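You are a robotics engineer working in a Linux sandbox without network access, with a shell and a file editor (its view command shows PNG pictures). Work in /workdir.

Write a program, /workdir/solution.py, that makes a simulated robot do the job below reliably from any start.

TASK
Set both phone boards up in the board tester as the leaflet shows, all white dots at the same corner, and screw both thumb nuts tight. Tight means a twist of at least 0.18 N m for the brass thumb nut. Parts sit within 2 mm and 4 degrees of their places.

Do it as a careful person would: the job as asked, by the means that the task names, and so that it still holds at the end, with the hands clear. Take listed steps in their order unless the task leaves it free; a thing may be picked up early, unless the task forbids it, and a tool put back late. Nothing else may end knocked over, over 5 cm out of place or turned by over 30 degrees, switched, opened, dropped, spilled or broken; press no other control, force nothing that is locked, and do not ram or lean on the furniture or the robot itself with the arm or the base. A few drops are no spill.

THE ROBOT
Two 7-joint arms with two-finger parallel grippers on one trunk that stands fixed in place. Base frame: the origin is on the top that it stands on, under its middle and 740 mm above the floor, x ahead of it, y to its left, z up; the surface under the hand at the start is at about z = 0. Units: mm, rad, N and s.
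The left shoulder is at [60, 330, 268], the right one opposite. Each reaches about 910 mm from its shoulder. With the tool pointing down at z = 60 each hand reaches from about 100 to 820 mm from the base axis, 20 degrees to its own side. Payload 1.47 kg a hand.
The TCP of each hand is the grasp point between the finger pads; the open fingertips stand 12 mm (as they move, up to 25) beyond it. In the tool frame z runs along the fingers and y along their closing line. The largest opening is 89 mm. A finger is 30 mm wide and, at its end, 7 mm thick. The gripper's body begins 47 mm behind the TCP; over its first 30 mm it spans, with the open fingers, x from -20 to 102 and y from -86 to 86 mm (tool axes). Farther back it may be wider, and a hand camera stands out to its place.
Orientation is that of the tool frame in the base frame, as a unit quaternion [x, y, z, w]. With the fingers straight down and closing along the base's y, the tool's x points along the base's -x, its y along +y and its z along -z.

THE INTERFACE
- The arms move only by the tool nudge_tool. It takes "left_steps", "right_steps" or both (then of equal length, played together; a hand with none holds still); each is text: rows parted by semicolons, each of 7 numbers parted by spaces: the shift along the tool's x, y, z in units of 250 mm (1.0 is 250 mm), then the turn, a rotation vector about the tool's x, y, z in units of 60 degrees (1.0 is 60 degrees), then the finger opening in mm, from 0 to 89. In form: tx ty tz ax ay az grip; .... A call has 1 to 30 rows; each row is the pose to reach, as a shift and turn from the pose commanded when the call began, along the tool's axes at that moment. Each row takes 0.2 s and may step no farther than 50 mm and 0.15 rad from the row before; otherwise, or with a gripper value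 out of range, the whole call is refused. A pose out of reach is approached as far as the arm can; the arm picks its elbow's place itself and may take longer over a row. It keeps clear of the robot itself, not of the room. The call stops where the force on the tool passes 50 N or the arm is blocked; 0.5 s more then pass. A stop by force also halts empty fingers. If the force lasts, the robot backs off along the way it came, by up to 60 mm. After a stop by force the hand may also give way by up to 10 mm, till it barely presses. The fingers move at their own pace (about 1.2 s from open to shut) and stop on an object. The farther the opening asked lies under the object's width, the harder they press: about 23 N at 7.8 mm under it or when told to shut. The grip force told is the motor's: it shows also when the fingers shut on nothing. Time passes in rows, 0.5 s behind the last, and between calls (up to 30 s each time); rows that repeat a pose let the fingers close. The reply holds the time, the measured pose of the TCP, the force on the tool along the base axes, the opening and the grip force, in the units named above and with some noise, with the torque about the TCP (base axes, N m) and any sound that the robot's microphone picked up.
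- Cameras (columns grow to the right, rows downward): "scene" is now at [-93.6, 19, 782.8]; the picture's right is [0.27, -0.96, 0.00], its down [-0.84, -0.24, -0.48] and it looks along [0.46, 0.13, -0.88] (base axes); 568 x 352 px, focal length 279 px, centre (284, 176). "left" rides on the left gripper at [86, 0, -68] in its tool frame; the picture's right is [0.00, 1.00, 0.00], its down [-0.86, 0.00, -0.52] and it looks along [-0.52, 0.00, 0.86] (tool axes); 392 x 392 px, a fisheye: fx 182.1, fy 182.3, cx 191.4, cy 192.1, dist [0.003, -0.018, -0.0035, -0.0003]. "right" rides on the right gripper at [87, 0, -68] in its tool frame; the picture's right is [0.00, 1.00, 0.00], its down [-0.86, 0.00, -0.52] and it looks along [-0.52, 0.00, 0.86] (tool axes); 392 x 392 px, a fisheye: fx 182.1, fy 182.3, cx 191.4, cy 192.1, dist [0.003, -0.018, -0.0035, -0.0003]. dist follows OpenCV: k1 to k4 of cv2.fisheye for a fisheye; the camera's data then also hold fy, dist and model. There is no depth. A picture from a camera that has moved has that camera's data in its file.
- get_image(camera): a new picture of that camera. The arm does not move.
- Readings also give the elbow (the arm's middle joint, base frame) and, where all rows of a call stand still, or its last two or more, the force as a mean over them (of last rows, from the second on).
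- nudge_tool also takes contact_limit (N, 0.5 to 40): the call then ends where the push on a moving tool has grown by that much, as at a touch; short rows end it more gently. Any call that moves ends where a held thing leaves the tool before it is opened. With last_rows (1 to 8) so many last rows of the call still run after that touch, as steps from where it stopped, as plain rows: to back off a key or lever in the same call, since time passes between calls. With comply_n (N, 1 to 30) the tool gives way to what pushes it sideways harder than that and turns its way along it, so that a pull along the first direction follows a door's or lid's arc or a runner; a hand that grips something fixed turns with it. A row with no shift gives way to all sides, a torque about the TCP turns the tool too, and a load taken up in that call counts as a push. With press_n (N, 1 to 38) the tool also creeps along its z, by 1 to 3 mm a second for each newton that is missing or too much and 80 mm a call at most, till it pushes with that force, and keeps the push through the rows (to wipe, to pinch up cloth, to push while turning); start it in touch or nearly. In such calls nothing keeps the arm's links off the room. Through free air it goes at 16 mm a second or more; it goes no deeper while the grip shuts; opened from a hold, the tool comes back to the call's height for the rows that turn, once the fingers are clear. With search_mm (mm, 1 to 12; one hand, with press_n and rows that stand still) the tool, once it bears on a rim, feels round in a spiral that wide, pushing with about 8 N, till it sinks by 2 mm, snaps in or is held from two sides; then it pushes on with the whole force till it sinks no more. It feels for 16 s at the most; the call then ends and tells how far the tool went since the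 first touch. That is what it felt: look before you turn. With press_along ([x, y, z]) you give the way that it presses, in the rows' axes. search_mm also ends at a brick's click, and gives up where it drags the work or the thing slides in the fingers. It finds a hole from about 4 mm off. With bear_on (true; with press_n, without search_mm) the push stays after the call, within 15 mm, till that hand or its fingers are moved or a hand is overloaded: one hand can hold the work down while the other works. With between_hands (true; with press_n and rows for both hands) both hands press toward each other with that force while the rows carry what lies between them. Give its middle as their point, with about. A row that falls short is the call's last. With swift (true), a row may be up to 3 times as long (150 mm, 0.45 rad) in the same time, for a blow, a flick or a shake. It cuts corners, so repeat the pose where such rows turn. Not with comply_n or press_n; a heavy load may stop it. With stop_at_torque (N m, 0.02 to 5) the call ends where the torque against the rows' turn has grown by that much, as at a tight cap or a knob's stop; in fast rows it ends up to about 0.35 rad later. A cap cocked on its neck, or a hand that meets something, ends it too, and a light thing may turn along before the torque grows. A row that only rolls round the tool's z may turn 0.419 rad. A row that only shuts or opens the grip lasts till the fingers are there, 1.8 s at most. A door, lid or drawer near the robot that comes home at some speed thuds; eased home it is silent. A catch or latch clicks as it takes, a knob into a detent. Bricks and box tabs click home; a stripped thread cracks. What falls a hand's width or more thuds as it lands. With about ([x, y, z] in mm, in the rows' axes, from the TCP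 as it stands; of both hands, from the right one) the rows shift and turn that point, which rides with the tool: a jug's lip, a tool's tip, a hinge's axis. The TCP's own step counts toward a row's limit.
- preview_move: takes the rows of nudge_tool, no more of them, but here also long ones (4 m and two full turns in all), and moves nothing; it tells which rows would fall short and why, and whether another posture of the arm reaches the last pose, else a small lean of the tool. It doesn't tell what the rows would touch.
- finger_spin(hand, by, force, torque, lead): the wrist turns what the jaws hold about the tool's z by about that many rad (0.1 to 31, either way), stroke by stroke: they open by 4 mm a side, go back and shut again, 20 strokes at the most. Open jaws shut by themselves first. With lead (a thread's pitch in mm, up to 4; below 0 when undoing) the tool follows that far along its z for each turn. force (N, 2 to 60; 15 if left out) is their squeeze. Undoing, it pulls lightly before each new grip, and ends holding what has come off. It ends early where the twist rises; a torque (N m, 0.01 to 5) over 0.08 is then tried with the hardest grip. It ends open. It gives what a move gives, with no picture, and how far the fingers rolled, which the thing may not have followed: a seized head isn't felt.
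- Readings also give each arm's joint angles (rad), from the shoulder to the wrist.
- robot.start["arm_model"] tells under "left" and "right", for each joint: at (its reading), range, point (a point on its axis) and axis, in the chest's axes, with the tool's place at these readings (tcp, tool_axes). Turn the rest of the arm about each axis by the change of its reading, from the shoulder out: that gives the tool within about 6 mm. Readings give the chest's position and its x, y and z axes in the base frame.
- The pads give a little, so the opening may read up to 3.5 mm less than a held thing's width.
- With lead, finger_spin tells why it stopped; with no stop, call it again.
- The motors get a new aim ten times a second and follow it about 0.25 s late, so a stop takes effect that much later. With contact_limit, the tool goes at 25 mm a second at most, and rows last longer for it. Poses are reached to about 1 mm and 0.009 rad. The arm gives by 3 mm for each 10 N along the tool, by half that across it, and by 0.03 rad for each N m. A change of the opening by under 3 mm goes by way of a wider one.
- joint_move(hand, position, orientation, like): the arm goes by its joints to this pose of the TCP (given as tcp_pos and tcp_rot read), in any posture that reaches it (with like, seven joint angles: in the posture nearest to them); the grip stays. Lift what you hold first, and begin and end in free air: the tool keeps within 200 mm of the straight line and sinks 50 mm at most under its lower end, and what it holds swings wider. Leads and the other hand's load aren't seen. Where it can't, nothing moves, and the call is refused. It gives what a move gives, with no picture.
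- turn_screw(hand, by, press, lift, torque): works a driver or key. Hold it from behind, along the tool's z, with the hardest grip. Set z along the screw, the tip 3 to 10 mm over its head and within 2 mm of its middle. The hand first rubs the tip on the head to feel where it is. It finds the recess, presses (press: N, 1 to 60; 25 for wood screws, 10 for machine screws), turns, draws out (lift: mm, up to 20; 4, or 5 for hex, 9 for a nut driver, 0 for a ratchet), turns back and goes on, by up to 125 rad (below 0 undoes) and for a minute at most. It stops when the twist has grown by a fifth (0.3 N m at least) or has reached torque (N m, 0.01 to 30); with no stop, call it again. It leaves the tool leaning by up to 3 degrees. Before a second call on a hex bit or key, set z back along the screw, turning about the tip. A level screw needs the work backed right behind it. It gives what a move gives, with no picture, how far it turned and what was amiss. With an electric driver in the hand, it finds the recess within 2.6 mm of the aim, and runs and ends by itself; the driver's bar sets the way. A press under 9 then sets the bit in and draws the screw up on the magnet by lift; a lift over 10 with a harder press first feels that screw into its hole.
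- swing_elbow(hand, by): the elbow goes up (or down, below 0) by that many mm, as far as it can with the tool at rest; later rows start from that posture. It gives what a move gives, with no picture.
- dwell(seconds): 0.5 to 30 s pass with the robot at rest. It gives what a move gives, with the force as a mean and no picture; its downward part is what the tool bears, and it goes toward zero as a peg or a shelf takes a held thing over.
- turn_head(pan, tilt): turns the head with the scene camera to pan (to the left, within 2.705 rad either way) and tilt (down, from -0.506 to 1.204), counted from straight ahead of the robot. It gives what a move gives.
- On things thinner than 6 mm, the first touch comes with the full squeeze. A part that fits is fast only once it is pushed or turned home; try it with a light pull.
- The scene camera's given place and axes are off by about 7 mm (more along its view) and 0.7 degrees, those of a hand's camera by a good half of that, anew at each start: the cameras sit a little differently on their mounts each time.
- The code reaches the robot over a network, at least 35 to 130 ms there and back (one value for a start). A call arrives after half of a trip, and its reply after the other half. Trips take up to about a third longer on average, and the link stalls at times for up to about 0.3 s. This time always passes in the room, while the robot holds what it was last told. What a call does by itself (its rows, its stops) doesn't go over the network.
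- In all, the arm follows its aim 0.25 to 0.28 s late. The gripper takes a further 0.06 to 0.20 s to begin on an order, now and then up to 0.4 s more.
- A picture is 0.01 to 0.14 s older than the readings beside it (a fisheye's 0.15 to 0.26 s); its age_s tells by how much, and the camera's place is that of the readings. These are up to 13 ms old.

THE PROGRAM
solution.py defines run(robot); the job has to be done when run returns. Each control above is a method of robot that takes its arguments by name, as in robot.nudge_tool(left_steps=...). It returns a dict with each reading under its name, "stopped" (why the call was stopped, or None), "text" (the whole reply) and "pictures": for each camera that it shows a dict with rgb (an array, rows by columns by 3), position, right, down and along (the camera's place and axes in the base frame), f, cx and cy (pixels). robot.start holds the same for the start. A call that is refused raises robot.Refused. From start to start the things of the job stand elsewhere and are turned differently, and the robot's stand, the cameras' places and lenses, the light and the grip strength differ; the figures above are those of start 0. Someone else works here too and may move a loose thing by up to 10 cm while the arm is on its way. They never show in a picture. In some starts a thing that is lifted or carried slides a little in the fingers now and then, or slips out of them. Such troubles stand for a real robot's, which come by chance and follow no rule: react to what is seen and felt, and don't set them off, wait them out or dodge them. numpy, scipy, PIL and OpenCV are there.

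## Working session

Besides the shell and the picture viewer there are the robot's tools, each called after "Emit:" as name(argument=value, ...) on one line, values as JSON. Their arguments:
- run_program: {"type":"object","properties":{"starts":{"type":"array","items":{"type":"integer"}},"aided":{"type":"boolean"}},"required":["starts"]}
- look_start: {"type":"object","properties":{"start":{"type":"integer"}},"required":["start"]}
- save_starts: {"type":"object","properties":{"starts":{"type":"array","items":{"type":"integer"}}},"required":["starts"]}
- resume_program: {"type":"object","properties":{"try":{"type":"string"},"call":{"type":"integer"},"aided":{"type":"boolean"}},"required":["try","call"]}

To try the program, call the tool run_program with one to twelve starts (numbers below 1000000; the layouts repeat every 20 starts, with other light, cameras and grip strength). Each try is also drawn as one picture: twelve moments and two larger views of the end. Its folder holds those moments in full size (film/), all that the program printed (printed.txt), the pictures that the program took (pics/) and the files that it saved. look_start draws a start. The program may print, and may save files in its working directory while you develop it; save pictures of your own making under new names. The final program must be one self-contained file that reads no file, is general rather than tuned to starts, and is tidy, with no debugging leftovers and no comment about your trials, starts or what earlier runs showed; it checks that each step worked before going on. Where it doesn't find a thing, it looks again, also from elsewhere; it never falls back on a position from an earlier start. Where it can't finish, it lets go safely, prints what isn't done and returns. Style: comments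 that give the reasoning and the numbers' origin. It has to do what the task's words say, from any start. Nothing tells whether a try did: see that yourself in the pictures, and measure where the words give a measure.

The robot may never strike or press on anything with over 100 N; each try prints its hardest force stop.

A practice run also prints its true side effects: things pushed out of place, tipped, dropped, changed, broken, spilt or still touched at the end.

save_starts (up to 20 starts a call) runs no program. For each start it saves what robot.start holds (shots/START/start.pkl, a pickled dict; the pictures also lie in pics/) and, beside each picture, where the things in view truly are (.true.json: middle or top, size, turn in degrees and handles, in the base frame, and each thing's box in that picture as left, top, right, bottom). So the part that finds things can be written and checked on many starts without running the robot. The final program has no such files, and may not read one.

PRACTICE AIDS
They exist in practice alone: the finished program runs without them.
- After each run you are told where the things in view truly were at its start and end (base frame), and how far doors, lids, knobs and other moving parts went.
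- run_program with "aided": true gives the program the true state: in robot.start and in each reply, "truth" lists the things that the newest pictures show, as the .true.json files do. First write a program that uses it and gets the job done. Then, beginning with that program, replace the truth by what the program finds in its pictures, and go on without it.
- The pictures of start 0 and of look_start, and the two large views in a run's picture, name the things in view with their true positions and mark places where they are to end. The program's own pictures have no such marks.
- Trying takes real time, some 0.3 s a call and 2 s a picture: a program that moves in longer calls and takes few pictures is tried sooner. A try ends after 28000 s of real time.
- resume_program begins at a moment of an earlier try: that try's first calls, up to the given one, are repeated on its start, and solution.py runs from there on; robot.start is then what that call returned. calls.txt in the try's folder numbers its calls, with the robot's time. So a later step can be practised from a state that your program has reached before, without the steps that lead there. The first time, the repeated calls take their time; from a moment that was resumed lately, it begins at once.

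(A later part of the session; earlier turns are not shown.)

```bash
cd /workdir; cat src/a_head.py src/b_vision.py
```

```text
"""Set both phone boards up in the board tester and screw its two thumb nuts tight.

The leaflet's order is: black locating plate, green signal board, orange pin plate, blue
logic board, red pressure plate, two brass nuts. All white dots lie at one corner and the
boards' narrow tabs point away from it.

Things are found by colour in the hand cameras' pictures and then measured by fitting their
edges. Each part is looked at again just before it is taken, in the hand just before it is
set down, and in its place afterwards; a part that is not where it belongs is taken again.

Units are mm, rad and N. A pose is a 4 x 4 matrix in the base frame.
"""
from dataclasses import dataclass

import cv2
import numpy as np
from scipy.ndimage import gaussian_filter1d, map_coordinates
from scipy.optimize import least_squares
from scipy.spatial.transform import Rotation

UP = np.array([0.0, 0.0, 1.0])
inv = np.linalg.inv
norm = np.linalg.norm
rad = np.radians


class Setback(Exception):
    """A step did not work out; a fresh look and another attempt may mend it."""


class Unfinished(Exception):
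    """The job cannot go on."""


# ---------------------------------------------------------------------------- geometry

def wrap(angle):
    return (angle + np.pi) % (2 * np.pi) - np.pi


def pose(place=(0, 0, 0), turn=(0, 0, 0)):
    """The pose with this position and rotation vector."""
    result = np.eye(4)
    result[:3, :3] = Rotation.from_rotvec(np.array(turn, float)).as_matrix()
    result[:3, 3] = place
    return result


def level(place, yaw):
    return pose(place, (0, 0, yaw))


def shifted(frame, by):
    return pose(by) @ frame


def at_height(frame, z):
    return shifted(frame, (0, 0, z - frame[2, 3]))


def apply(frame, points):
    return np.asarray(points, float) @ frame[:3, :3].T + frame[:3, 3]


def turn_of(frame):
    return Rotation.from_matrix(frame[:3, :3]).as_rotvec()


def yaw_of(frame):
    return np.arctan2(frame[1, 0], frame[0, 0])


def tilt_of(frame):
    return np.arccos(np.clip(frame[2, 2], -1, 1))


def apart(a, b):
    """The horizontal distance of two poses."""
    return norm(a[:2, 3] - b[:2, 3])


def close(a, b, distance, angle):
    step = inv(a) @ b
    return norm(step[:3, 3]) < distance and norm(turn_of(step)) < angle


def turn_between(a, b):
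    """The shortest rotation vector that takes unit vector a to b."""
    axis = np.cross(a, b)
    if norm(axis) < 1e-9:
        return np.zeros(3) if a @ b > 0 else np.array([np.pi, 0, 0])
    return axis / norm(axis) * np.arctan2(norm(axis), a @ b)


FLIP = pose(turn=(np.pi, 0, 0))


def tool_pose(place, yaw, lean=(0, 0, 0)):
    """Fingers down, camera side toward yaw, then leant by a rotation vector in tool axes."""
    return level(place, yaw) @ FLIP @ pose(turn=lean)


def yaw_and_lean(tool):
    lean = turn_between(-UP, tool[:3, 2])
    upright = pose(turn=-lean) @ tool
    return yaw_of(upright), upright[:3, :3].T @ lean


# ---------------------------------------------------------------------------- the things
# A part's frame lies in the middle of its underside, z up, with the white dot toward
# (-x, -y). The sizes were measured in calibrated close-ups and by touch.

def box(x0, x1, y0, y1):
    return np.array([(x0, y0), (x1, y0), (x1, y1), (x0, y1)], float)


def disc(x, y, radius, count=16):
    angle = np.arange(count) * 2 * np.pi / count
    return np.c_[x + radius * np.cos(angle), y + radius * np.sin(angle)]


def edge_points(polygon, top, depth, spacing, inset=0.0):
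    """Rows of (x, y, z, outward normal x, y, depth of the side face below that edge)."""
    rows = []
    for a, b in zip(polygon, np.roll(polygon, -1, axis=0)):
        length = norm(b - a)
        way = (b - a) / length
        count = max(1, round((length - 2 * inset) / spacing))
        for s in inset + (np.arange(count) + 0.5) / count * (length - 2 * inset):
            rows.append([*(a + way * s), top, way[1], -way[0], depth])
    return np.array(rows)


def ring_points(x, y, radius, top, depth=0.0, count=10):
    normals = disc(0, 0, 1, count)
    return np.c_[normals * radius + (x, y), np.full(count, top), normals, np.full(count, depth)]


@dataclass(eq=False)
class Shape:
    name: str
    colour: str
    outline: np.ndarray     # counter-clockwise
    top: float              # height of the main upper face
    edges: np.ndarray       # see edge_points
    patches: list           # (colour, polygon) painted over the main colour
    seat: float = 0.0       # height of the underside in the finished stack
    dot: tuple = None

    @property
    def width(self):
        return np.ptp(self.outline[:, 1])

    @property
    def length(self):
        return np.ptp(self.outline[:, 0])


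POST_X = 48.0
POST_TOP = 58.0
BASE_TOP = 20.0
DOT_RADIUS = 3.5


def plate(name, colour, width, top, seat, patches=()):
    outline = box(-60, 60, -width / 2, width / 2)
    dot = (-54.2, 6 - width / 2)
    edges = [edge_points(outline, top, top, 3.5, inset=4), ring_points(*dot, DOT_RADIUS, top),
             ring_points(POST_X, 0, 3.4, top), ring_points(-POST_X, 0, 3.4, top)]
    edges += [edge_points(polygon, top, 0, 3.5, inset=1) for _, polygon in patches]
    return Shape(name, colour, outline, top, np.vstack(edges), list(patches), seat, dot)


def board(name, colour, seat, chips):
    """A 1.2 mm board with chips 1.5 high. These end only 1 mm from its long sides, where
    the two edges would blur into one, so those stretches are left out."""
    outline = np.array([(-31, -13), (31, -13), (31, 3), (19, 3), (19, 13), (-31, 13)], float)
    rim, edges, patches = edge_points(outline, 1.2, 1.2, 1.5, inset=1), [], []
    for chip_colour, x0, x1 in chips:
        rim = rim[(rim[:, 0] < x0 - 1.5) | (rim[:, 0] > x1 + 1.5)]
        patches.append((chip_colour, box(x0, x1, -12, 12)))
        points = edge_points(patches[-1][1], 2.7, 1.5, 2, inset=1.5)
        edges.append(points[np.abs(points[:, 3]) > 0.5])
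    return Shape(name, colour, outline, 1.2, np.vstack([rim, *edges]), patches, seat)


def underside(shape, colour, height):
    """The same part lying upside down, on its chips or on its pocket's walls."""
    outline = shape.outline[::-1] * (1, -1)
    windows = [patch for patch in shape.patches if patch[0] is None]
    edges = [edge_points(outline, height, shape.top, shape.width / 14, inset=shape.width / 12)]
    edges += [edge_points(polygon, height, 0, 3.5, inset=1) for _, polygon in windows]
    edges += [ring_points(x, 0, 3.4, height) for x in (-POST_X, POST_X) if shape.dot]
    return Shape(shape.name, colour, outline, height, np.vstack(edges), windows)


# The base's rounded rim shows as an edge 1 mm under its top.
BASE = Shape("tester base", "grey", box(-75, 75, -45, 45), BASE_TOP,
             np.vstack([edge_points(box(-74.85, 74.85, -44.85, 44.85), 19, 19, 4, inset=2),
                        ring_points(-66.8, -36.2, DOT_RADIUS, BASE_TOP)]),
             [(None, box(-64, 64, -30, 30))], dot=(-66.8, -36.2))
LOCATING = plate("locating plate", "black", 52, 6.0, 20.0)
SIGNAL = board("signal board", "green", 26.0, [("grey", -22, -6.1), ("grey", 0.1, 12)])
PIN = plate("pin plate", "orange", 44, 6.0, 29.0)
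LOGIC = board("logic board", "blue", 35.0, [("copper", -20, -8.1), ("black", -3, 11)])
PRESSURE = plate("pressure plate", "red", 40, 8.0, 38.0, [(None, box(-14, 14, -7, 7))])
STACK = [LOCATING, SIGNAL, PIN, LOGIC, PRESSURE]
BOARDS = [SIGNAL, LOGIC]
CHIP_TOP = 2.7
UNDERSIDE = {shape: underside(shape, colour, height) for shape, colour, height in (
    (LOCATING, "black", 9.0), (SIGNAL, "bare green", CHIP_TOP), (PIN, "orange", 9.0),
    (LOGIC, "blue", CHIP_TOP), (PRESSURE, "red", 8.0))}

# The nut is a knurled head on a narrower hub. Its top face ends 0.6 mm short of the knurl.
NUT_RADIUS, NUT_HEIGHT, HUB_RADIUS, HUB_HEIGHT, BORE_RADIUS = 13.0, 15.0, 8.0, 6.0, 3.1
HEAD_MIDDLE = (HUB_HEIGHT + NUT_HEIGHT) / 2
NUT = Shape("thumb nut", "brass", disc(0, 0, NUT_RADIUS), NUT_HEIGHT,
            np.vstack([ring_points(0, 0, NUT_RADIUS - 0.6, NUT_HEIGHT, NUT_HEIGHT - HUB_HEIGHT, 40),
                       ring_points(0, 0, BORE_RADIUS, NUT_HEIGHT, count=12)]),
            [(None, disc(0, 0, 4))], seat=46.0)

# The leaflet is a sheet 420 wide that leans back by 1 in 2 up to a height of 265.
LEAFLET_HALF, LEAFLET_SLOPE, LEAFLET_TOP = 210.0, 0.5, 265.0


def fingertip(opening):
    """How far the fingertips stand beyond the TCP. They swing on 55 mm links; the formula
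    fits touches on the table at openings from 15 to 89 within 0.3 mm."""
    return 25.5 - 55 + np.sqrt(55 ** 2 - (opening / 2 - 8.5) ** 2)


def finger_corners(opening, side):
    """Corners, in the tool frame, of a hull round one finger and its links."""
    tip, pad = fingertip(opening), opening / 2
    section = [(pad, tip), (pad + 8, tip), (pad + 14, tip - 35), (pad + 42, -47), (pad, -47)]
    return np.array([(x, side * y, z) for x in (-15, 15) for y, z in section])


# Corners of the gripper's body with its camera, and of the whole open hand.
BODY = np.array([(x, y, z) for x in (-38, 38) for y in (-65, 65) for z in (-47, -250)]
                + [(102, y, z) for y in (-25, 25) for z in (-47, -95)], float)
HAND = np.vstack([BODY, finger_corners(89, 1), finger_corners(89, -1)])

# ---------------------------------------------------------------------------- pictures
# Pictures are balanced so that the table mat has this colour; grey things then come out
# neutral whatever the light and the camera's cast.
MAT = np.array([107.5, 152.4, 127.5])
# Per colour: share of red, share of green, spread of those, range of brightness (mat = 1).
COLOURS = {
    "mat": (0.277, 0.393, 0.022, 0.3, 2.0),
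    "wood": (0.405, 0.343, 0.022, 0.4, 2.5),
    "grey": (0.333, 0.333, 0.025, 0.8, 9.0),
    "black": (0.325, 0.328, 0.030, 0.2, 0.85),
    "orange": (0.560, 0.310, 0.045, 0.4, 2.5),
    "red": (0.690, 0.170, 0.075, 0.3, 2.5),
    "blue": (0.190, 0.270, 0.070, 0.3, 2.0),
    "green": (0.260, 0.440, 0.050, 0.25, 1.4),
    "bare green": (0.215, 0.462, 0.040, 0.25, 0.9),
    "copper": (0.450, 0.310, 0.035, 0.7, 3.0),
    "brass": (0.500, 0.390, 0.050, 0.15, 3.0),
}


def likeness(image, colour):
    """From 0 to 1: how much each pixel of a balanced image looks like that colour."""
    red, green, spread, darkest, brightest = COLOURS[colour]
    total = image.sum(-1) + 1e-3
    off = np.hypot(image[..., 0] / total - red, image[..., 1] / total - green) / spread
    bright = total / MAT.sum()
    gate = np.clip(np.minimum(bright / darkest - 1, 1 - bright / brightest) * 5 + 0.5, 0, 1)
    return (gate / (1 + (off / 1.5) ** 4)).astype(np.float32)


def balanced(rgb):
    """The white gripper body, always at the picture's foot, gives a first balance that is
    good enough to pick out the mat; the mat then sets colour and brightness."""
    image = rgb.astype(np.float32)
    rows, columns = image.shape[:2]
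    body = image[int(0.86 * rows):int(0.94 * rows), int(0.4 * columns):int(0.6 * columns)]
    rough = image / np.median(body.reshape(-1, 3), axis=0)
    red, green, blue = np.moveaxis(rough, -1, 0)
    mat = (green > 1.2 * red) & (green > 1.07 * blue) & (green < 1.4 * blue) & (green > 0.25)
    if mat.sum() < 500:
        return (rough * 225).astype(np.float32)
    return (image / np.median(image[mat], axis=0) * MAT).astype(np.float32)


def camera_pose(picture):
    axes = np.array([picture["right"], picture["down"], picture["along"]]).T
    return pose(picture["position"], Rotation.from_matrix(axes).as_rotvec())


class View:
    """A hand camera's picture with what is needed to measure in it."""

    def __init__(self, picture, mount, correction, opening):
        self.lens = picture
        self.image = balanced(picture["rgb"])
        self.given = camera_pose(picture)
        self.tool = self.given @ inv(mount)
        self.opening = opening
        self.correct(correction)

    def correct(self, correction):
        """Set the camera's true pose, and mask what the hand itself hides."""
        self.camera = self.given @ correction
        rows, columns = self.image.shape[:2]
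        v, u = np.mgrid[:rows, :columns]
        # The image circle ends 195 px from the centre, the gripper's body begins 115 px
        # below it.
        u, v = (u - self.lens["cx"]) / self.lens["f"], (v - self.lens["cy"]) / self.lens["f"]
        self.free = ((np.hypot(u, v) < 1.02) & (v < 0.6)).astype(np.uint8)
        for side in (1, -1):
            self.hide(apply(self.tool, finger_corners(self.opening, side)))

    def hide(self, corners):
        hull = cv2.convexHull(np.round(self.project(corners)).astype(np.int32))
        cv2.fillConvexPoly(self.free, hull, 0)
        cv2.polylines(self.free, [hull], True, 0, 4)

    def project(self, points, camera=None):
        """Pixels of points in the base frame, by OpenCV's fisheye model."""
        camera = self.camera if camera is None else camera
        local = (points - camera[:3, 3]) @ camera[:3, :3]
        radius = np.hypot(local[..., 0], local[..., 1]) + 1e-9
        angle = np.minimum(np.arctan2(radius, local[..., 2]), 1.5)
        bent = angle * np.polyval([*self.lens["dist"][::-1], 1], angle ** 2) / radius
        return np.stack([self.lens["cx"] + self.lens["f"] * bent * local[..., 0],
                         self.lens["cy"] + self.lens["fy"] * bent * local[..., 1]], -1)

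    def shows(self, pixels):
        return map_coordinates(self.free, [pixels[..., 1], pixels[..., 0]], order=0) > 0

    def colours(self, pixels):
        where = [pixels[..., 1], pixels[..., 0]]
        return np.stack([map_coordinates(self.image[..., c], where, order=1, mode="nearest")
                         for c in range(3)], -1)

    def plan(self, area, z, grain, frame=pose()):
        """A frame's plane at height z as a map (rows along y, columns along x): each cell's
        place, its colour, and whether the picture shows it."""
        x, y = np.meshgrid(np.arange(area[0], area[1], grain), np.arange(area[2], area[3], grain))
        places = apply(frame, np.stack([x, y, np.full(x.shape, float(z))], -1))
        pixels = self.project(places).astype(np.float32)
        image = cv2.remap(self.image, pixels, None, cv2.INTER_LINEAR)
        return places, image, cv2.remap(self.free, pixels, None, cv2.INTER_NEAREST) > 0


# ---------------------------------------------------------------------------- finding

def stencil(polygon, yaw, reach, grain):
    """A turned polygon as a mask of 2 * reach + 1 cells a side."""
    mask = np.zeros((2 * reach + 1, 2 * reach + 1), np.uint8)
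    corners = (polygon @ level((0, 0, 0), yaw)[:2, :2].T / grain + reach) * 16
    cv2.fillPoly(mask, [np.round(corners).astype(np.int32)], 1, shift=4)
    return mask


def mean_under(field, mask):
    return cv2.filter2D(field, -1, mask.astype(np.float32) / max(mask.sum(), 1),
                        borderType=cv2.BORDER_CONSTANT)


def template_score(fields, shape, yaw, grain):
    """For each cell, how well the shape fits there at this yaw: the share of its face in the
< truncated 60 characters >ar of the blur) in them."""
    reach = int((norm(shape.outline, axis=1).max() + 13) / grain) + 1
    face = stencil(shape.outline, yaw, reach, grain)
    away = cv2.distanceTransform(1 - face, cv2.DIST_L2, 3) * grain
    border = (away > 3) & (away <= 9)
    regions = {}
    for colour, polygon in shape.patches:
        patch = stencil(polygon, yaw, reach, grain)
        face = face * (1 - patch)
        if colour:
            regions[colour] = regions.get(colour, 0) | patch
    regions[shape.colour] = face
    shares = [mean_under(fields[colour], mask).clip(0) for colour, mask in regions.items()]
    # The ground may well share one colour with a board, but not all of them.
    spill = np.min([mean_under(fields[colour], border) for colour in regions], axis=0)
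    return np.prod(shares, axis=0) ** (1 / min(len(shares), 2)) - len(shares) * spill


def colour_fields(shape, image, seen):
    """The likeness of a map to each of the shape's colours. The mat is kept out of the signal
    board's green. What is hidden counts a little: a part may lie half behind a finger."""
    names = {shape.colour} | {colour for colour, _ in shape.patches if colour}
    other = 1 - likeness(image, "mat")
    return {name: np.where(seen, likeness(image, name) * other, np.float32(0.3)) for name in names}


def colour_score(view, shape, where):
    """The template's score at just this pose."""
    _, image, seen = view.plan((-100, 101, -100, 101), shape.top, 2.0, where)
    return template_score(colour_fields(shape, image, seen), shape, 0, 2.0)[50, 50]


def spot(view, shape, area, z, allowed):
    """Search a view for a shape whose top lies near height z. Returns (score, pose) for the
    best few places; allowed(places) tells where the shape may be."""
    grain = 2.0 if area[1] - area[0] < 300 or shape.width < 30 else 3.0
    places, image, seen = view.plan(area, z, grain)
    fields = colour_fields(shape, image, seen)
    length = norm(shape.outline, axis=1).max()
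    step = rad(4 if length > 50 else 7.5)
    yaws = [0.0] if shape is NUT else np.arange(0, np.pi if length > 50 else 2 * np.pi, step)
    best, best_yaw = np.zeros(seen.shape), np.zeros(seen.shape)
    for yaw in yaws:
        score = template_score(fields, shape, yaw, grain)
        best_yaw[score > best] = yaw
        best = np.maximum(best, score)
    best *= allowed(places) & seen
    found = []
    while len(found) < 4 and best.max() > 0.1:
        cell = np.unravel_index(np.argmax(best), best.shape)
        found.append((float(best[cell]), level(places[cell] - shape.top * UP, best_yaw[cell])))
        best[norm(places - places[cell], axis=2) < 1.5 * length] = 0
    return found


def dot_contrast(view, shape, where):
    """How much brighter the dot's place is than its surround (0 if hidden). The base's bare
    metal may shine as bright as its dot, so there the lettering on the dot's side counts too."""
    def brightness(points):
        pixels = view.project(apply(where, [(x, y, shape.top) for x, y in points]))
        return view.colours(pixels).min(-1).mean() if view.shows(pixels).all() else np.nan

    pairs = [(disc(*shape.dot, 5.2, 8), disc(*shape.dot, 1.5, 8))]
    if shape is BASE:
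        pairs.append([[(x, y) for x in range(-35, 36, 2) for y in rows]
                      for rows in ([-37], [-32, -41.5])])
    return np.nansum([1 - brightness(dark) / (brightness(light) + 1e-3) for dark, light in pairs])


def find_leaflet(view):
    """(score, pose) of the middle of the leaflet's foot, x pointing into the leaflet: a
    straight edge with mat before it, paper behind it and mat again past its ends."""
    grain = 4.0
    places, image, seen = view.plan((300, 800, -500, 750), 0, grain)
    mat, paper = likeness(image, "mat") * seen, likeness(image, "grey") * seen
    reach = int((LEAFLET_HALF + 60) / grain)
    best = (0.0, None)
    for yaw in rad(np.arange(-24, 25, 1.5)):
        def mean(field, *limits):
            return mean_under(field, stencil(box(*limits), yaw, reach, grain))
        half = LEAFLET_HALF
        score = (mean(paper, 2, 16, -half, half) - mean(paper, -16, -2, -half, half)
                 - mean(mat, 2, 100, -half, half)
                 - 0.25 * mean(paper, 2, 16, half, half + 40)
                 - 0.25 * mean(paper, 2, 16, -half - 40, -half))
        cell = np.unravel_index(np.argmax(score), score.shape)
        if score[cell] > best[0]:
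            best = (float(score[cell]), level(places[cell], yaw))
    return best


# ---------------------------------------------------------------------------- measuring

def find_edges(view, shape, where, reach):
    """Look for each of the shape's edges within reach pixels of where it is expected.
    Returns the model points that should show, where each was seen, the direction in which
    that tells something, and whether a clear edge was there."""
    points, depth = shape.edges[:, :3], shape.edges[:, 5]
    normals = np.c_[shape.edges[:, 3:5], np.zeros(len(points))]
    eye = apply(inv(where), view.camera[:3, 3]) - points
    side = depth * (eye * normals).sum(1) / eye[:, 2]   # the side face's width as seen
    usable = (side < 0.4) | (side > 5)      # a narrow glimpse of it blurs into the edge
    pixels = view.project(apply(where, points))
    along = view.project(apply(where, points + 0.1 * np.cross(UP, normals))) - pixels
    across = along[:, ::-1] * (1, -1) / (norm(along, axis=1)[:, None] + 1e-9)
    offsets = np.arange(-reach - 2, reach + 2.01, 0.25)
    lines = pixels[:, None] + across[:, None] * offsets[:, None]
    usable &= view.shows(pixels)
    slope = norm(gaussian_filter1d(view.colours(lines), 2.0, axis=1, order=1), axis=2) * 4
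    slope *= view.shows(lines)
    peak = np.zeros(slope.shape, bool)
    peak[:, 1:-1] = (slope[:, 1:-1] >= slope[:, :-2]) & (slope[:, 1:-1] > slope[:, 2:])
    merit = slope * peak * np.exp(-0.5 * (offsets / reach) ** 2) * (np.abs(offsets) <= reach)
    best = np.clip(np.argmax(merit, axis=1), 1, len(offsets) - 2)
    before, top, after = (slope[np.arange(len(best)), best + k] for k in (-1, 0, 1))
    offset = offsets[best] + 0.125 * (before - after) / np.minimum(before - 2 * top + after, -1e-6)
    clear = merit.max(1) > 7    # the pictures' grain gives slopes of about 3 a pixel
    seen = pixels + across * np.clip(offset, -reach, reach)[:, None]
    return points[usable], seen[usable], across[usable], clear[usable]


@dataclass
class Fit:
    where: np.ndarray
    quality: float          # share of the expected edge points seen within 0.7 px
    count: int              # number of those points
    correction: np.ndarray  # further correction of the camera's pose

    @property
    def good(self):
        return self.quality > 0.6 and self.count > 20


# How far a fit may leave its starting pose, as standard deviations of x, y, z and the turns.
FLAT = (30, 30, 0.01, 1e-4, 1e-4, 0.5)
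ANY_HEIGHT = (30, 30, 10, 1e-4, 1e-4, 0.5)
# The camera sees a held thing at 45 degrees and cannot well tell its height from its x, so
# the height stays as measured before the grasp.
IN_HAND = (5, 0.5, 0.1, 0.003, 0.002, 0.005)
JUST_TAKEN = (3, 1, 1, 0.01, 0.005, 0.01)
SLID = (3, 0.5, 1.5, 0.03, 0.1, 0.005)
ANY_POSE = (30, 30, 10, 0.2, 0.2, 0.5)
# The task puts the hand cameras' mounting error at a good half of 7 mm and 0.7 degrees.
MOUNT_SPREAD = (4, 4, 4, 0.01, 0.01, 0.01)


def fit_edges(views, shape, start, spread, reaches=(4, 2.5, 1.5, 1.5), calibrate=False):
    """Move the shape (and, to calibrate, the camera on its mount) till its edges lie on
    those in the views."""
    spread = np.array([*spread, *(MOUNT_SPREAD if calibrate else ())], float)
    if shape is NUT:
        spread[5] = 1e-4    # a round thing's turn does not show
    cameras = [view.camera for view in views]

    def unpack(x):
        x = x * spread
        return start @ pose(x[:3], x[3:6]), pose(x[6:9], x[9:]) if calibrate else np.eye(4)

    def misses(x):
        where, correction = unpack(x)
        return np.concatenate([
            ((view.project(apply(where, points), camera @ correction) - seen) * across).sum(1)
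            for view, camera, (points, seen, across, _) in zip(views, cameras, edges)])

    x = np.zeros(len(spread))
    for reach in reaches:
        where, correction = unpack(x)
        edges = []
        for view, camera in zip(views, cameras):
            view.camera = camera @ correction
            edges.append(find_edges(view, shape, where, reach))
            view.camera = camera
        clear = np.concatenate([item[3] for item in edges])
        if clear.sum() < 8:
            return Fit(start, 0.0, 0, np.eye(4))
        # Neighbouring points err alike, so the prior counts as if a point were good to 0.6 px.
        x = least_squares(lambda x: np.r_[misses(x)[clear], 0.6 * x], x, x_scale="jac",
                          loss="cauchy", f_scale=reach / 3.5, max_nfev=15).x
    hits = clear & (np.abs(misses(x)) < 0.7)
    where, correction = unpack(x)
    return Fit(where, float(hits.mean()), int(hits.sum()), correction)


def best_fit(views, shape, starts, spread):
    return max((fit_edges(views, shape, start, spread, (4, 2.5, 1.5)) for start in starts),
               key=lambda fit: fit.quality * (fit.count > 20))


def turned_to_dot(views, shape, fit, spread):
    """The fit or its half turn, whichever has the dot in its place. A dot stands out by 0.3
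    at least, and a bare corner by under 0.05."""
    if not shape.dot:
        return fit
    options = (fit.where, fit.where @ level((0, 0, 0), np.pi))
    contrasts = [dot_contrast(views[0], shape, option) for option in options]
    if max(contrasts) - max(min(contrasts), 0) < 0.15:
        return Fit(fit.where, 0.0, 0, np.eye(4))
    return fit_edges(views, shape, options[np.argmax(contrasts)], spread, (2, 1.5))


def measure(views, shape, rough):
    """The best fit near a rough pose: lying flat if that fits, else leaning on something."""
    starts = [level(apply(rough, (x, 0, 0)), yaw_of(rough)) for x in (0, -3, 3)]
    flat = turned_to_dot(views, shape, best_fit(views, shape, starts, ANY_HEIGHT), ANY_HEIGHT)
    if flat.quality > 0.93 or shape is BASE:
        return flat
    starts = [flat.where @ pose(turn=(x, y, 0)) for x in (-0.25, 0, 0.25) for y in (-0.2, 0, 0.2)]
    leaning = best_fit(views, shape, [rough, *starts], ANY_POSE)
    leaning = turned_to_dot(views, shape, leaning, ANY_POSE)
    return leaning if leaning.quality > flat.quality + 0.05 else flat


def believable(view, shape, fit):
    """Edges fit by chance here and there, but not with the right colours between them (true
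    fits score 0.38 and more, false ones under 0.2), nor at a height where things can lie."""
    return (fit.good and -15 < fit.where[2, 3] < 70 and tilt_of(fit.where) < rad(65)
            and colour_score(view, shape, fit.where) > 0.3)


def measure_held(view, shape, expected):
    """The fit of a part in the hand, which may have slid or swung between the pads. A fit
    over 10 mm away has taken one chip's edge for the next one's."""
    def slid(x, z=0, swing=0):
        return view.tool @ pose((x, 0, z), (0, swing, 0)) @ inv(view.tool) @ expected

    fit = best_fit([view], shape, [slid(x) for x in (0, -2, 2)], IN_HAND)
    if fit.quality < 0.78:
        for start in [slid(x, z, swing) for x in (-7, -3.5, 0, 3.5, 7) for z in (0, 3)
                      for swing in (-0.15, 0, 0.15)]:
            other = fit_edges([view], shape, start, SLID, (3, 2, 1.5))
            near = norm(other.where[:3, 3] - expected[:3, 3]) < 10
            if near and other.quality > max(0.8, fit.quality + 0.05):
                fit = other
    return fit


def nut_patch(view, near):
    """The pixels round a nut near this point, with how surely each shows brass and how
    surely the bore. Lit or shaded, brass has a blue share under 0.16; wood has 0.25."""
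    share = view.image / (view.image.sum(-1, keepdims=True) + 1e-3)
    brass = np.clip((0.23 - share[..., 2]) / 0.07, 0, 1) * (share[..., 1] > 0.34) * view.free
    size = 15 * view.lens["f"] / norm(view.camera[:3, 3] - near)
    bright = view.image.mean(-1)
    kernel = cv2.getStructuringElement(cv2.MORPH_ELLIPSE, (int(0.6 * size) | 1,) * 2)
    dip = 1 - bright / (cv2.morphologyEx(bright, cv2.MORPH_CLOSE, kernel) + 1)
    grid = np.mgrid[:brass.shape[0], :brass.shape[1]][::-1].reshape(2, -1).T
    middle = view.project(near)
    for _ in range(4):      # slide onto the middle of the brass
        close = grid[norm(grid - middle, axis=1) < 1.2 * size]
        weight = brass[close[:, 1], close[:, 0]] + 1e-6
        middle = weight @ close / weight.sum() if len(close) else middle
    pixels = grid[(norm(grid - middle, axis=1) < 1.3 * size) & (grid.sum(1) % 2 == 0)]
    pixels = pixels[view.shows(pixels)]
    brass, dip = (field[pixels[:, 1], pixels[:, 0]] for field in (brass, dip))
    return middle, pixels, brass, brass * np.clip(3 * dip - 0.4, 0, 1)


def fit_nut(views, near):
    """A nut's pose however it lies, from its silhouette and its bore in a few views.
    Returns the pose and the mean squared misfit."""
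    ways = disc(0, 0, 1, 24)
    rim = np.c_[ways, np.zeros(24)]
    head = np.vstack([rim * NUT_RADIUS + z * UP for z in (HUB_HEIGHT, NUT_HEIGHT)])
    hub = np.vstack([rim * HUB_RADIUS + z * UP for z in (0, HUB_HEIGHT)])
    patches = [nut_patch(view, near) for view in views]
    if min(len(patch[1]) for patch in patches) < 50:
        return level(near, 0), 1.0
    centre = least_squares(lambda point: np.concatenate(
        [view.project(point) - patch[0] for view, patch in zip(views, patches)]), near).x
    reaches = [patch[1] @ ways.T for patch in patches]

    def placed(x, axis):
        return (pose(centre + x[:3], turn_between(UP, axis)) @ pose(turn=(*x[3:], 0))
                @ pose(-9.7 * UP))     # the middle of its bulk is 9.7 above its foot

    def misfit(x, axis):
        where = placed(x, axis)
        rows = []
        for view, reach, (_, _, brass, dark) in zip(views, reaches, patches):
            def inside(points):
                limits = (view.project(apply(where, points)) @ ways.T).max(0)
                return 0.5 - 0.5 * np.tanh((reach - limits).max(1))
            from_above = apply(inv(where), view.camera[:3, 3])[2] > HEAD_MIDDLE
            rows += [np.maximum(inside(head), inside(hub)) - brass,
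                     inside(rim * BORE_RADIUS + NUT_HEIGHT * from_above * UP) - dark]
        return np.concatenate(rows)

    axes = [-UP] + [np.array([*(way * np.sin(tilt)), np.cos(tilt)])
                    for tilt in rad((30, 60, 90, 120)) for way in disc(0, 0, 1, 12)]
    axes.sort(key=lambda axis: norm(misfit(np.zeros(5), axis)))
    results = [(least_squares(misfit, np.zeros(5), args=(axis,), x_scale=(1, 1, 1, 0.1, 0.1),
                              max_nfev=15), axis) for axis in [UP] + axes[:5]]
    best, axis = min(results, key=lambda item: item[0].cost)
    return placed(best.x, axis), float(np.mean(best.fun ** 2))
```

```bash
cd /workdir; cat src/c_arm.py
```

```text
# ---------------------------------------------------------------------------- moving

OPEN = 89.0
HOVER = 100.0   # with the TCP this high, fingertips and load pass 10 mm over the posts
TOUCH = 4.0     # N; well over the force reading's noise, and harmless to a bare board
THREAD_PITCH = 1.0      # of the M6 posts
TIGHT = 0.3             # N m; the 0.18 asked for, and a margin for the wrist's reading


def line(start, end, turn=None, stride=40.0, swing=0.12):
    """Tool poses from start to end, a stride and a swing apart at most. These stay a fifth
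    under a row's limits. The yaw changes by turn, or else the short way round."""
    (yaw, lean), (end_yaw, end_lean) = yaw_and_lean(start), yaw_and_lean(end)
    turn = wrap(end_yaw - yaw) if turn is None else turn
    shift = end[:3, 3] - start[:3, 3]
    count = int(max(norm(shift) / stride, np.hypot(turn, norm(end_lean - lean)) / swing)) + 1
    return [tool_pose(start[:3, 3] + shift * s, yaw + turn * s, lean + (end_lean - lean) * s)
            for s in np.arange(1, count + 1) / count]


class Arm:
    """One arm with its hand and camera. Every move starts from the measured pose."""

    def __init__(self, robot, side):
        self.robot, self.side = robot, side
        self.sign = 1 if side == "left" else -1
        self.shoulder = np.array([60.0, 330.0 * self.sign])
        self.reply = robot.start
        self.opening = OPEN
        self.mount = inv(self.tool) @ camera_pose(robot.start["pictures"][side])
        self.correction = np.eye(4)
        self.calibrated = False
        self.leaflet = None

    def reading(self, name):
        return self.reply[f"{self.side}_{name}"]

    @property
    def tool(self):
        turn = Rotation.from_quat(self.reading("tcp_rot")).as_rotvec()
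        return pose(self.reading("tcp_pos"), turn)

    @property
    def gap(self):
        return self.reading("finger_gap")

    def view(self, picture):
        return View(picture, self.mount, self.correction, self.gap)

    def look(self):
        self.play([self.tool])      # a picture is up to 0.26 s old: let the arm come to rest
        return self.view(self.robot.get_image(camera=self.side)["pictures"][self.side])

    def rows(self, poses):
        """The poses as rows, their rotation vectors running on past half a circle."""
        rows, turn = [], np.zeros(3)
        for item in poses:
            step = inv(self.tool) @ item
            short = turn_of(step)
            around = short * (1 - 2 * np.pi / (norm(short) + 1e-9))
            turn = around if norm(turn) > 2 and short @ turn < 0 else short
            values = (*step[:3, 3] / 250, *turn / rad(60), self.opening)
            rows.append(" ".join(f"{value:.6f}" for value in values))
        return {f"{self.side}_steps": ";".join(rows)}

    def play(self, poses, **options):
        """Run through the poses; returns why the robot stopped early, or None. Twenty rows
        a call keep each call's turn under half a circle."""
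        for first in range(0, len(poses), 20):
            batch = poses[first:first + 20]
            self.reply = self.robot.nudge_tool(**self.rows(batch), **options)
            if self.reply["stopped"]:
                return self.reply["stopped"]
            if not close(self.tool, batch[-1], 9, 0.028):
                return "it fell short"
        return None

    def move(self, poses):
        reason = self.play(poses)
        if reason:
            raise Setback(f"the {self.side} arm stopped: {reason}")

    def grip(self, opening):
        self.opening = float(np.clip(opening, 0, OPEN))
        self.play([self.tool])

    def holds(self, width):
        """The pads give, so the opening may read up to 3.5 mm under the thing's width."""
        return -4.5 < self.gap - width < 2.5 and self.reading("finger_force") > 5

    def rise(self, z=HOVER):
        """Straight up. A call also ends where something leaves the fingers, so it is repeated."""
        for _ in range(3):
            if self.tool[2, 3] < z - 3:
                self.play(line(self.tool, at_height(self.tool, z), stride=15.0))
        if self.tool[2, 3] < z - 10:
            raise Setback(f"the {self.side} hand does not come up")

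    def feel(self, end, limit=TOUCH):
        """Creep to a pose and tell whether something was touched. At 1.5 mm a row the stop's
        delay of 0.25 s adds 2 mm, which the arm's give turns into 6 N."""
        return bool(self.play(line(self.tool, end, stride=1.5), contact_limit=limit))

    def steer(self, end):
        """One step toward a pose. The joints stick and then jump by almost a millimetre, so
        it takes out only part of the sideways miss, and none of a small one."""
        shift = end[:3, 3] - self.tool[:3, 3]
        turn = turn_of(end @ inv(self.tool))
        shift[:2] *= 0.6 if norm(shift[:2]) > 0.3 else 0
        turn *= 0.6 * (np.abs(turn) > 0.004)
        aim = pose(self.tool[:3, 3] + shift, turn) @ pose(turn=turn_of(self.tool))
        return self.play(line(self.tool, aim, stride=2.0), contact_limit=2 * TOUCH)

    def approach(self, end, fall=9.0):
        """Come down on a pose, or till something is met; the last steps are of 3 mm, since
        joints that keep moving one way jump least."""
        if not self.play(line(self.tool, shifted(end, fall * UP), stride=5.0), contact_limit=TOUCH):
            for height in np.arange(fall - 3, -1, -3):
                if self.steer(shifted(end, height * UP)):
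                    break

    def settle(self, end, within):
        """Get within so many mm of a pose, as far as a few more steps can."""
        for _ in range(6):
            if close(self.tool, end, within, 0.012) or self.steer(end):
                break

    def search(self):
        """Press lightly and feel round for the hole under the held thing."""
        down = (self.tool[:3, :3].T @ -UP).tolist()
        self.reply = self.robot.nudge_tool(**self.rows([self.tool] * 2), press_n=8, search_mm=3,
                                           press_along=down)

    def spin(self, by=31.0):
        """Turn the nut between the fingers for a minute at most; tell whether it is tight."""
        self.reply = self.robot.finger_spin(hand=self.side, by=by, torque=TIGHT,
                                            lead=THREAD_PITCH * np.sign(by))
        self.opening = self.gap
        return "rose to the torque" in self.reply["text"]

    def clearance(self, tool):
        """The room between the hand and the leaflet, which is too light to be felt."""
        x, y, z = apply(inv(self.leaflet) @ tool, HAND).T
        in_front = (LEAFLET_SLOPE * z - x).min() / np.hypot(1, LEAFLET_SLOPE)
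        # Its ends are found less well than its foot: 30 mm are added there.
        return max(in_front, y.min() - LEAFLET_HALF - 30, -y.max() - LEAFLET_HALF - 30,
                   z.min() - LEAFLET_TOP)

    def lift_elbow(self):
        """The elbow sinks as the wrist is turned to and fro, from 560 till near 370 the
        shoulder is at the end of its range; it does not come up again by itself."""
        if self.reading("elbow")[2] < 440 and abs(self.twist(self.tool)) < 2:
            self.reply = self.robot.swing_elbow(hand=self.side, by=120)

    def bearing(self, tool):
        return np.arctan2(*(tool[:2, 3] - self.shoulder)[::-1])

    def twist(self, tool):
        """About what the last joint reads at this pose; it ends at 175 degrees either way."""
        return wrap(yaw_and_lean(tool)[0] - self.bearing(tool))

    def route(self, end):
        """Up, across and down to a pose, high enough to clear the leaflet and turning the way
        that the wrist allows. Returns the legs as (from, to, turn), or None if out of reach."""
        start = self.tool
        short = wrap(yaw_and_lean(end)[0] - yaw_and_lean(start)[0])
        wrist = (self.sign * self.reading("joint angles")[6]
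                 - wrap(self.bearing(end) - self.bearing(start)))
        for turn in sorted((short, short - 2 * np.pi * np.sign(short)),
                           key=lambda turn: abs(wrist + turn)):
            if abs(wrist + turn) > rad(240):    # more than the elbow could make up for
                continue
            for z in np.arange(HOVER, 330, 20):
                up, over = (at_height(item, max(z, item[2, 3])) for item in (start, end))
                if all(self.clearance(item) > 20 for item in line(up, over, turn)):
                    break
            legs = [(start, up, None), (up, over, turn), (over, end, None)]
            poses = [item for leg in legs for item in line(*leg, stride=150, swing=0.6)]
            if "every row is in reach" in self.robot.preview_move(**self.rows(poses))["text"]:
                return legs
        return None

    def travel(self, end):
        legs = self.route(end)
        if legs is None:
            raise Setback(f"the {self.side} arm cannot get there")
        self.move([item for leg in legs for item in line(*leg, stride=30)])
```

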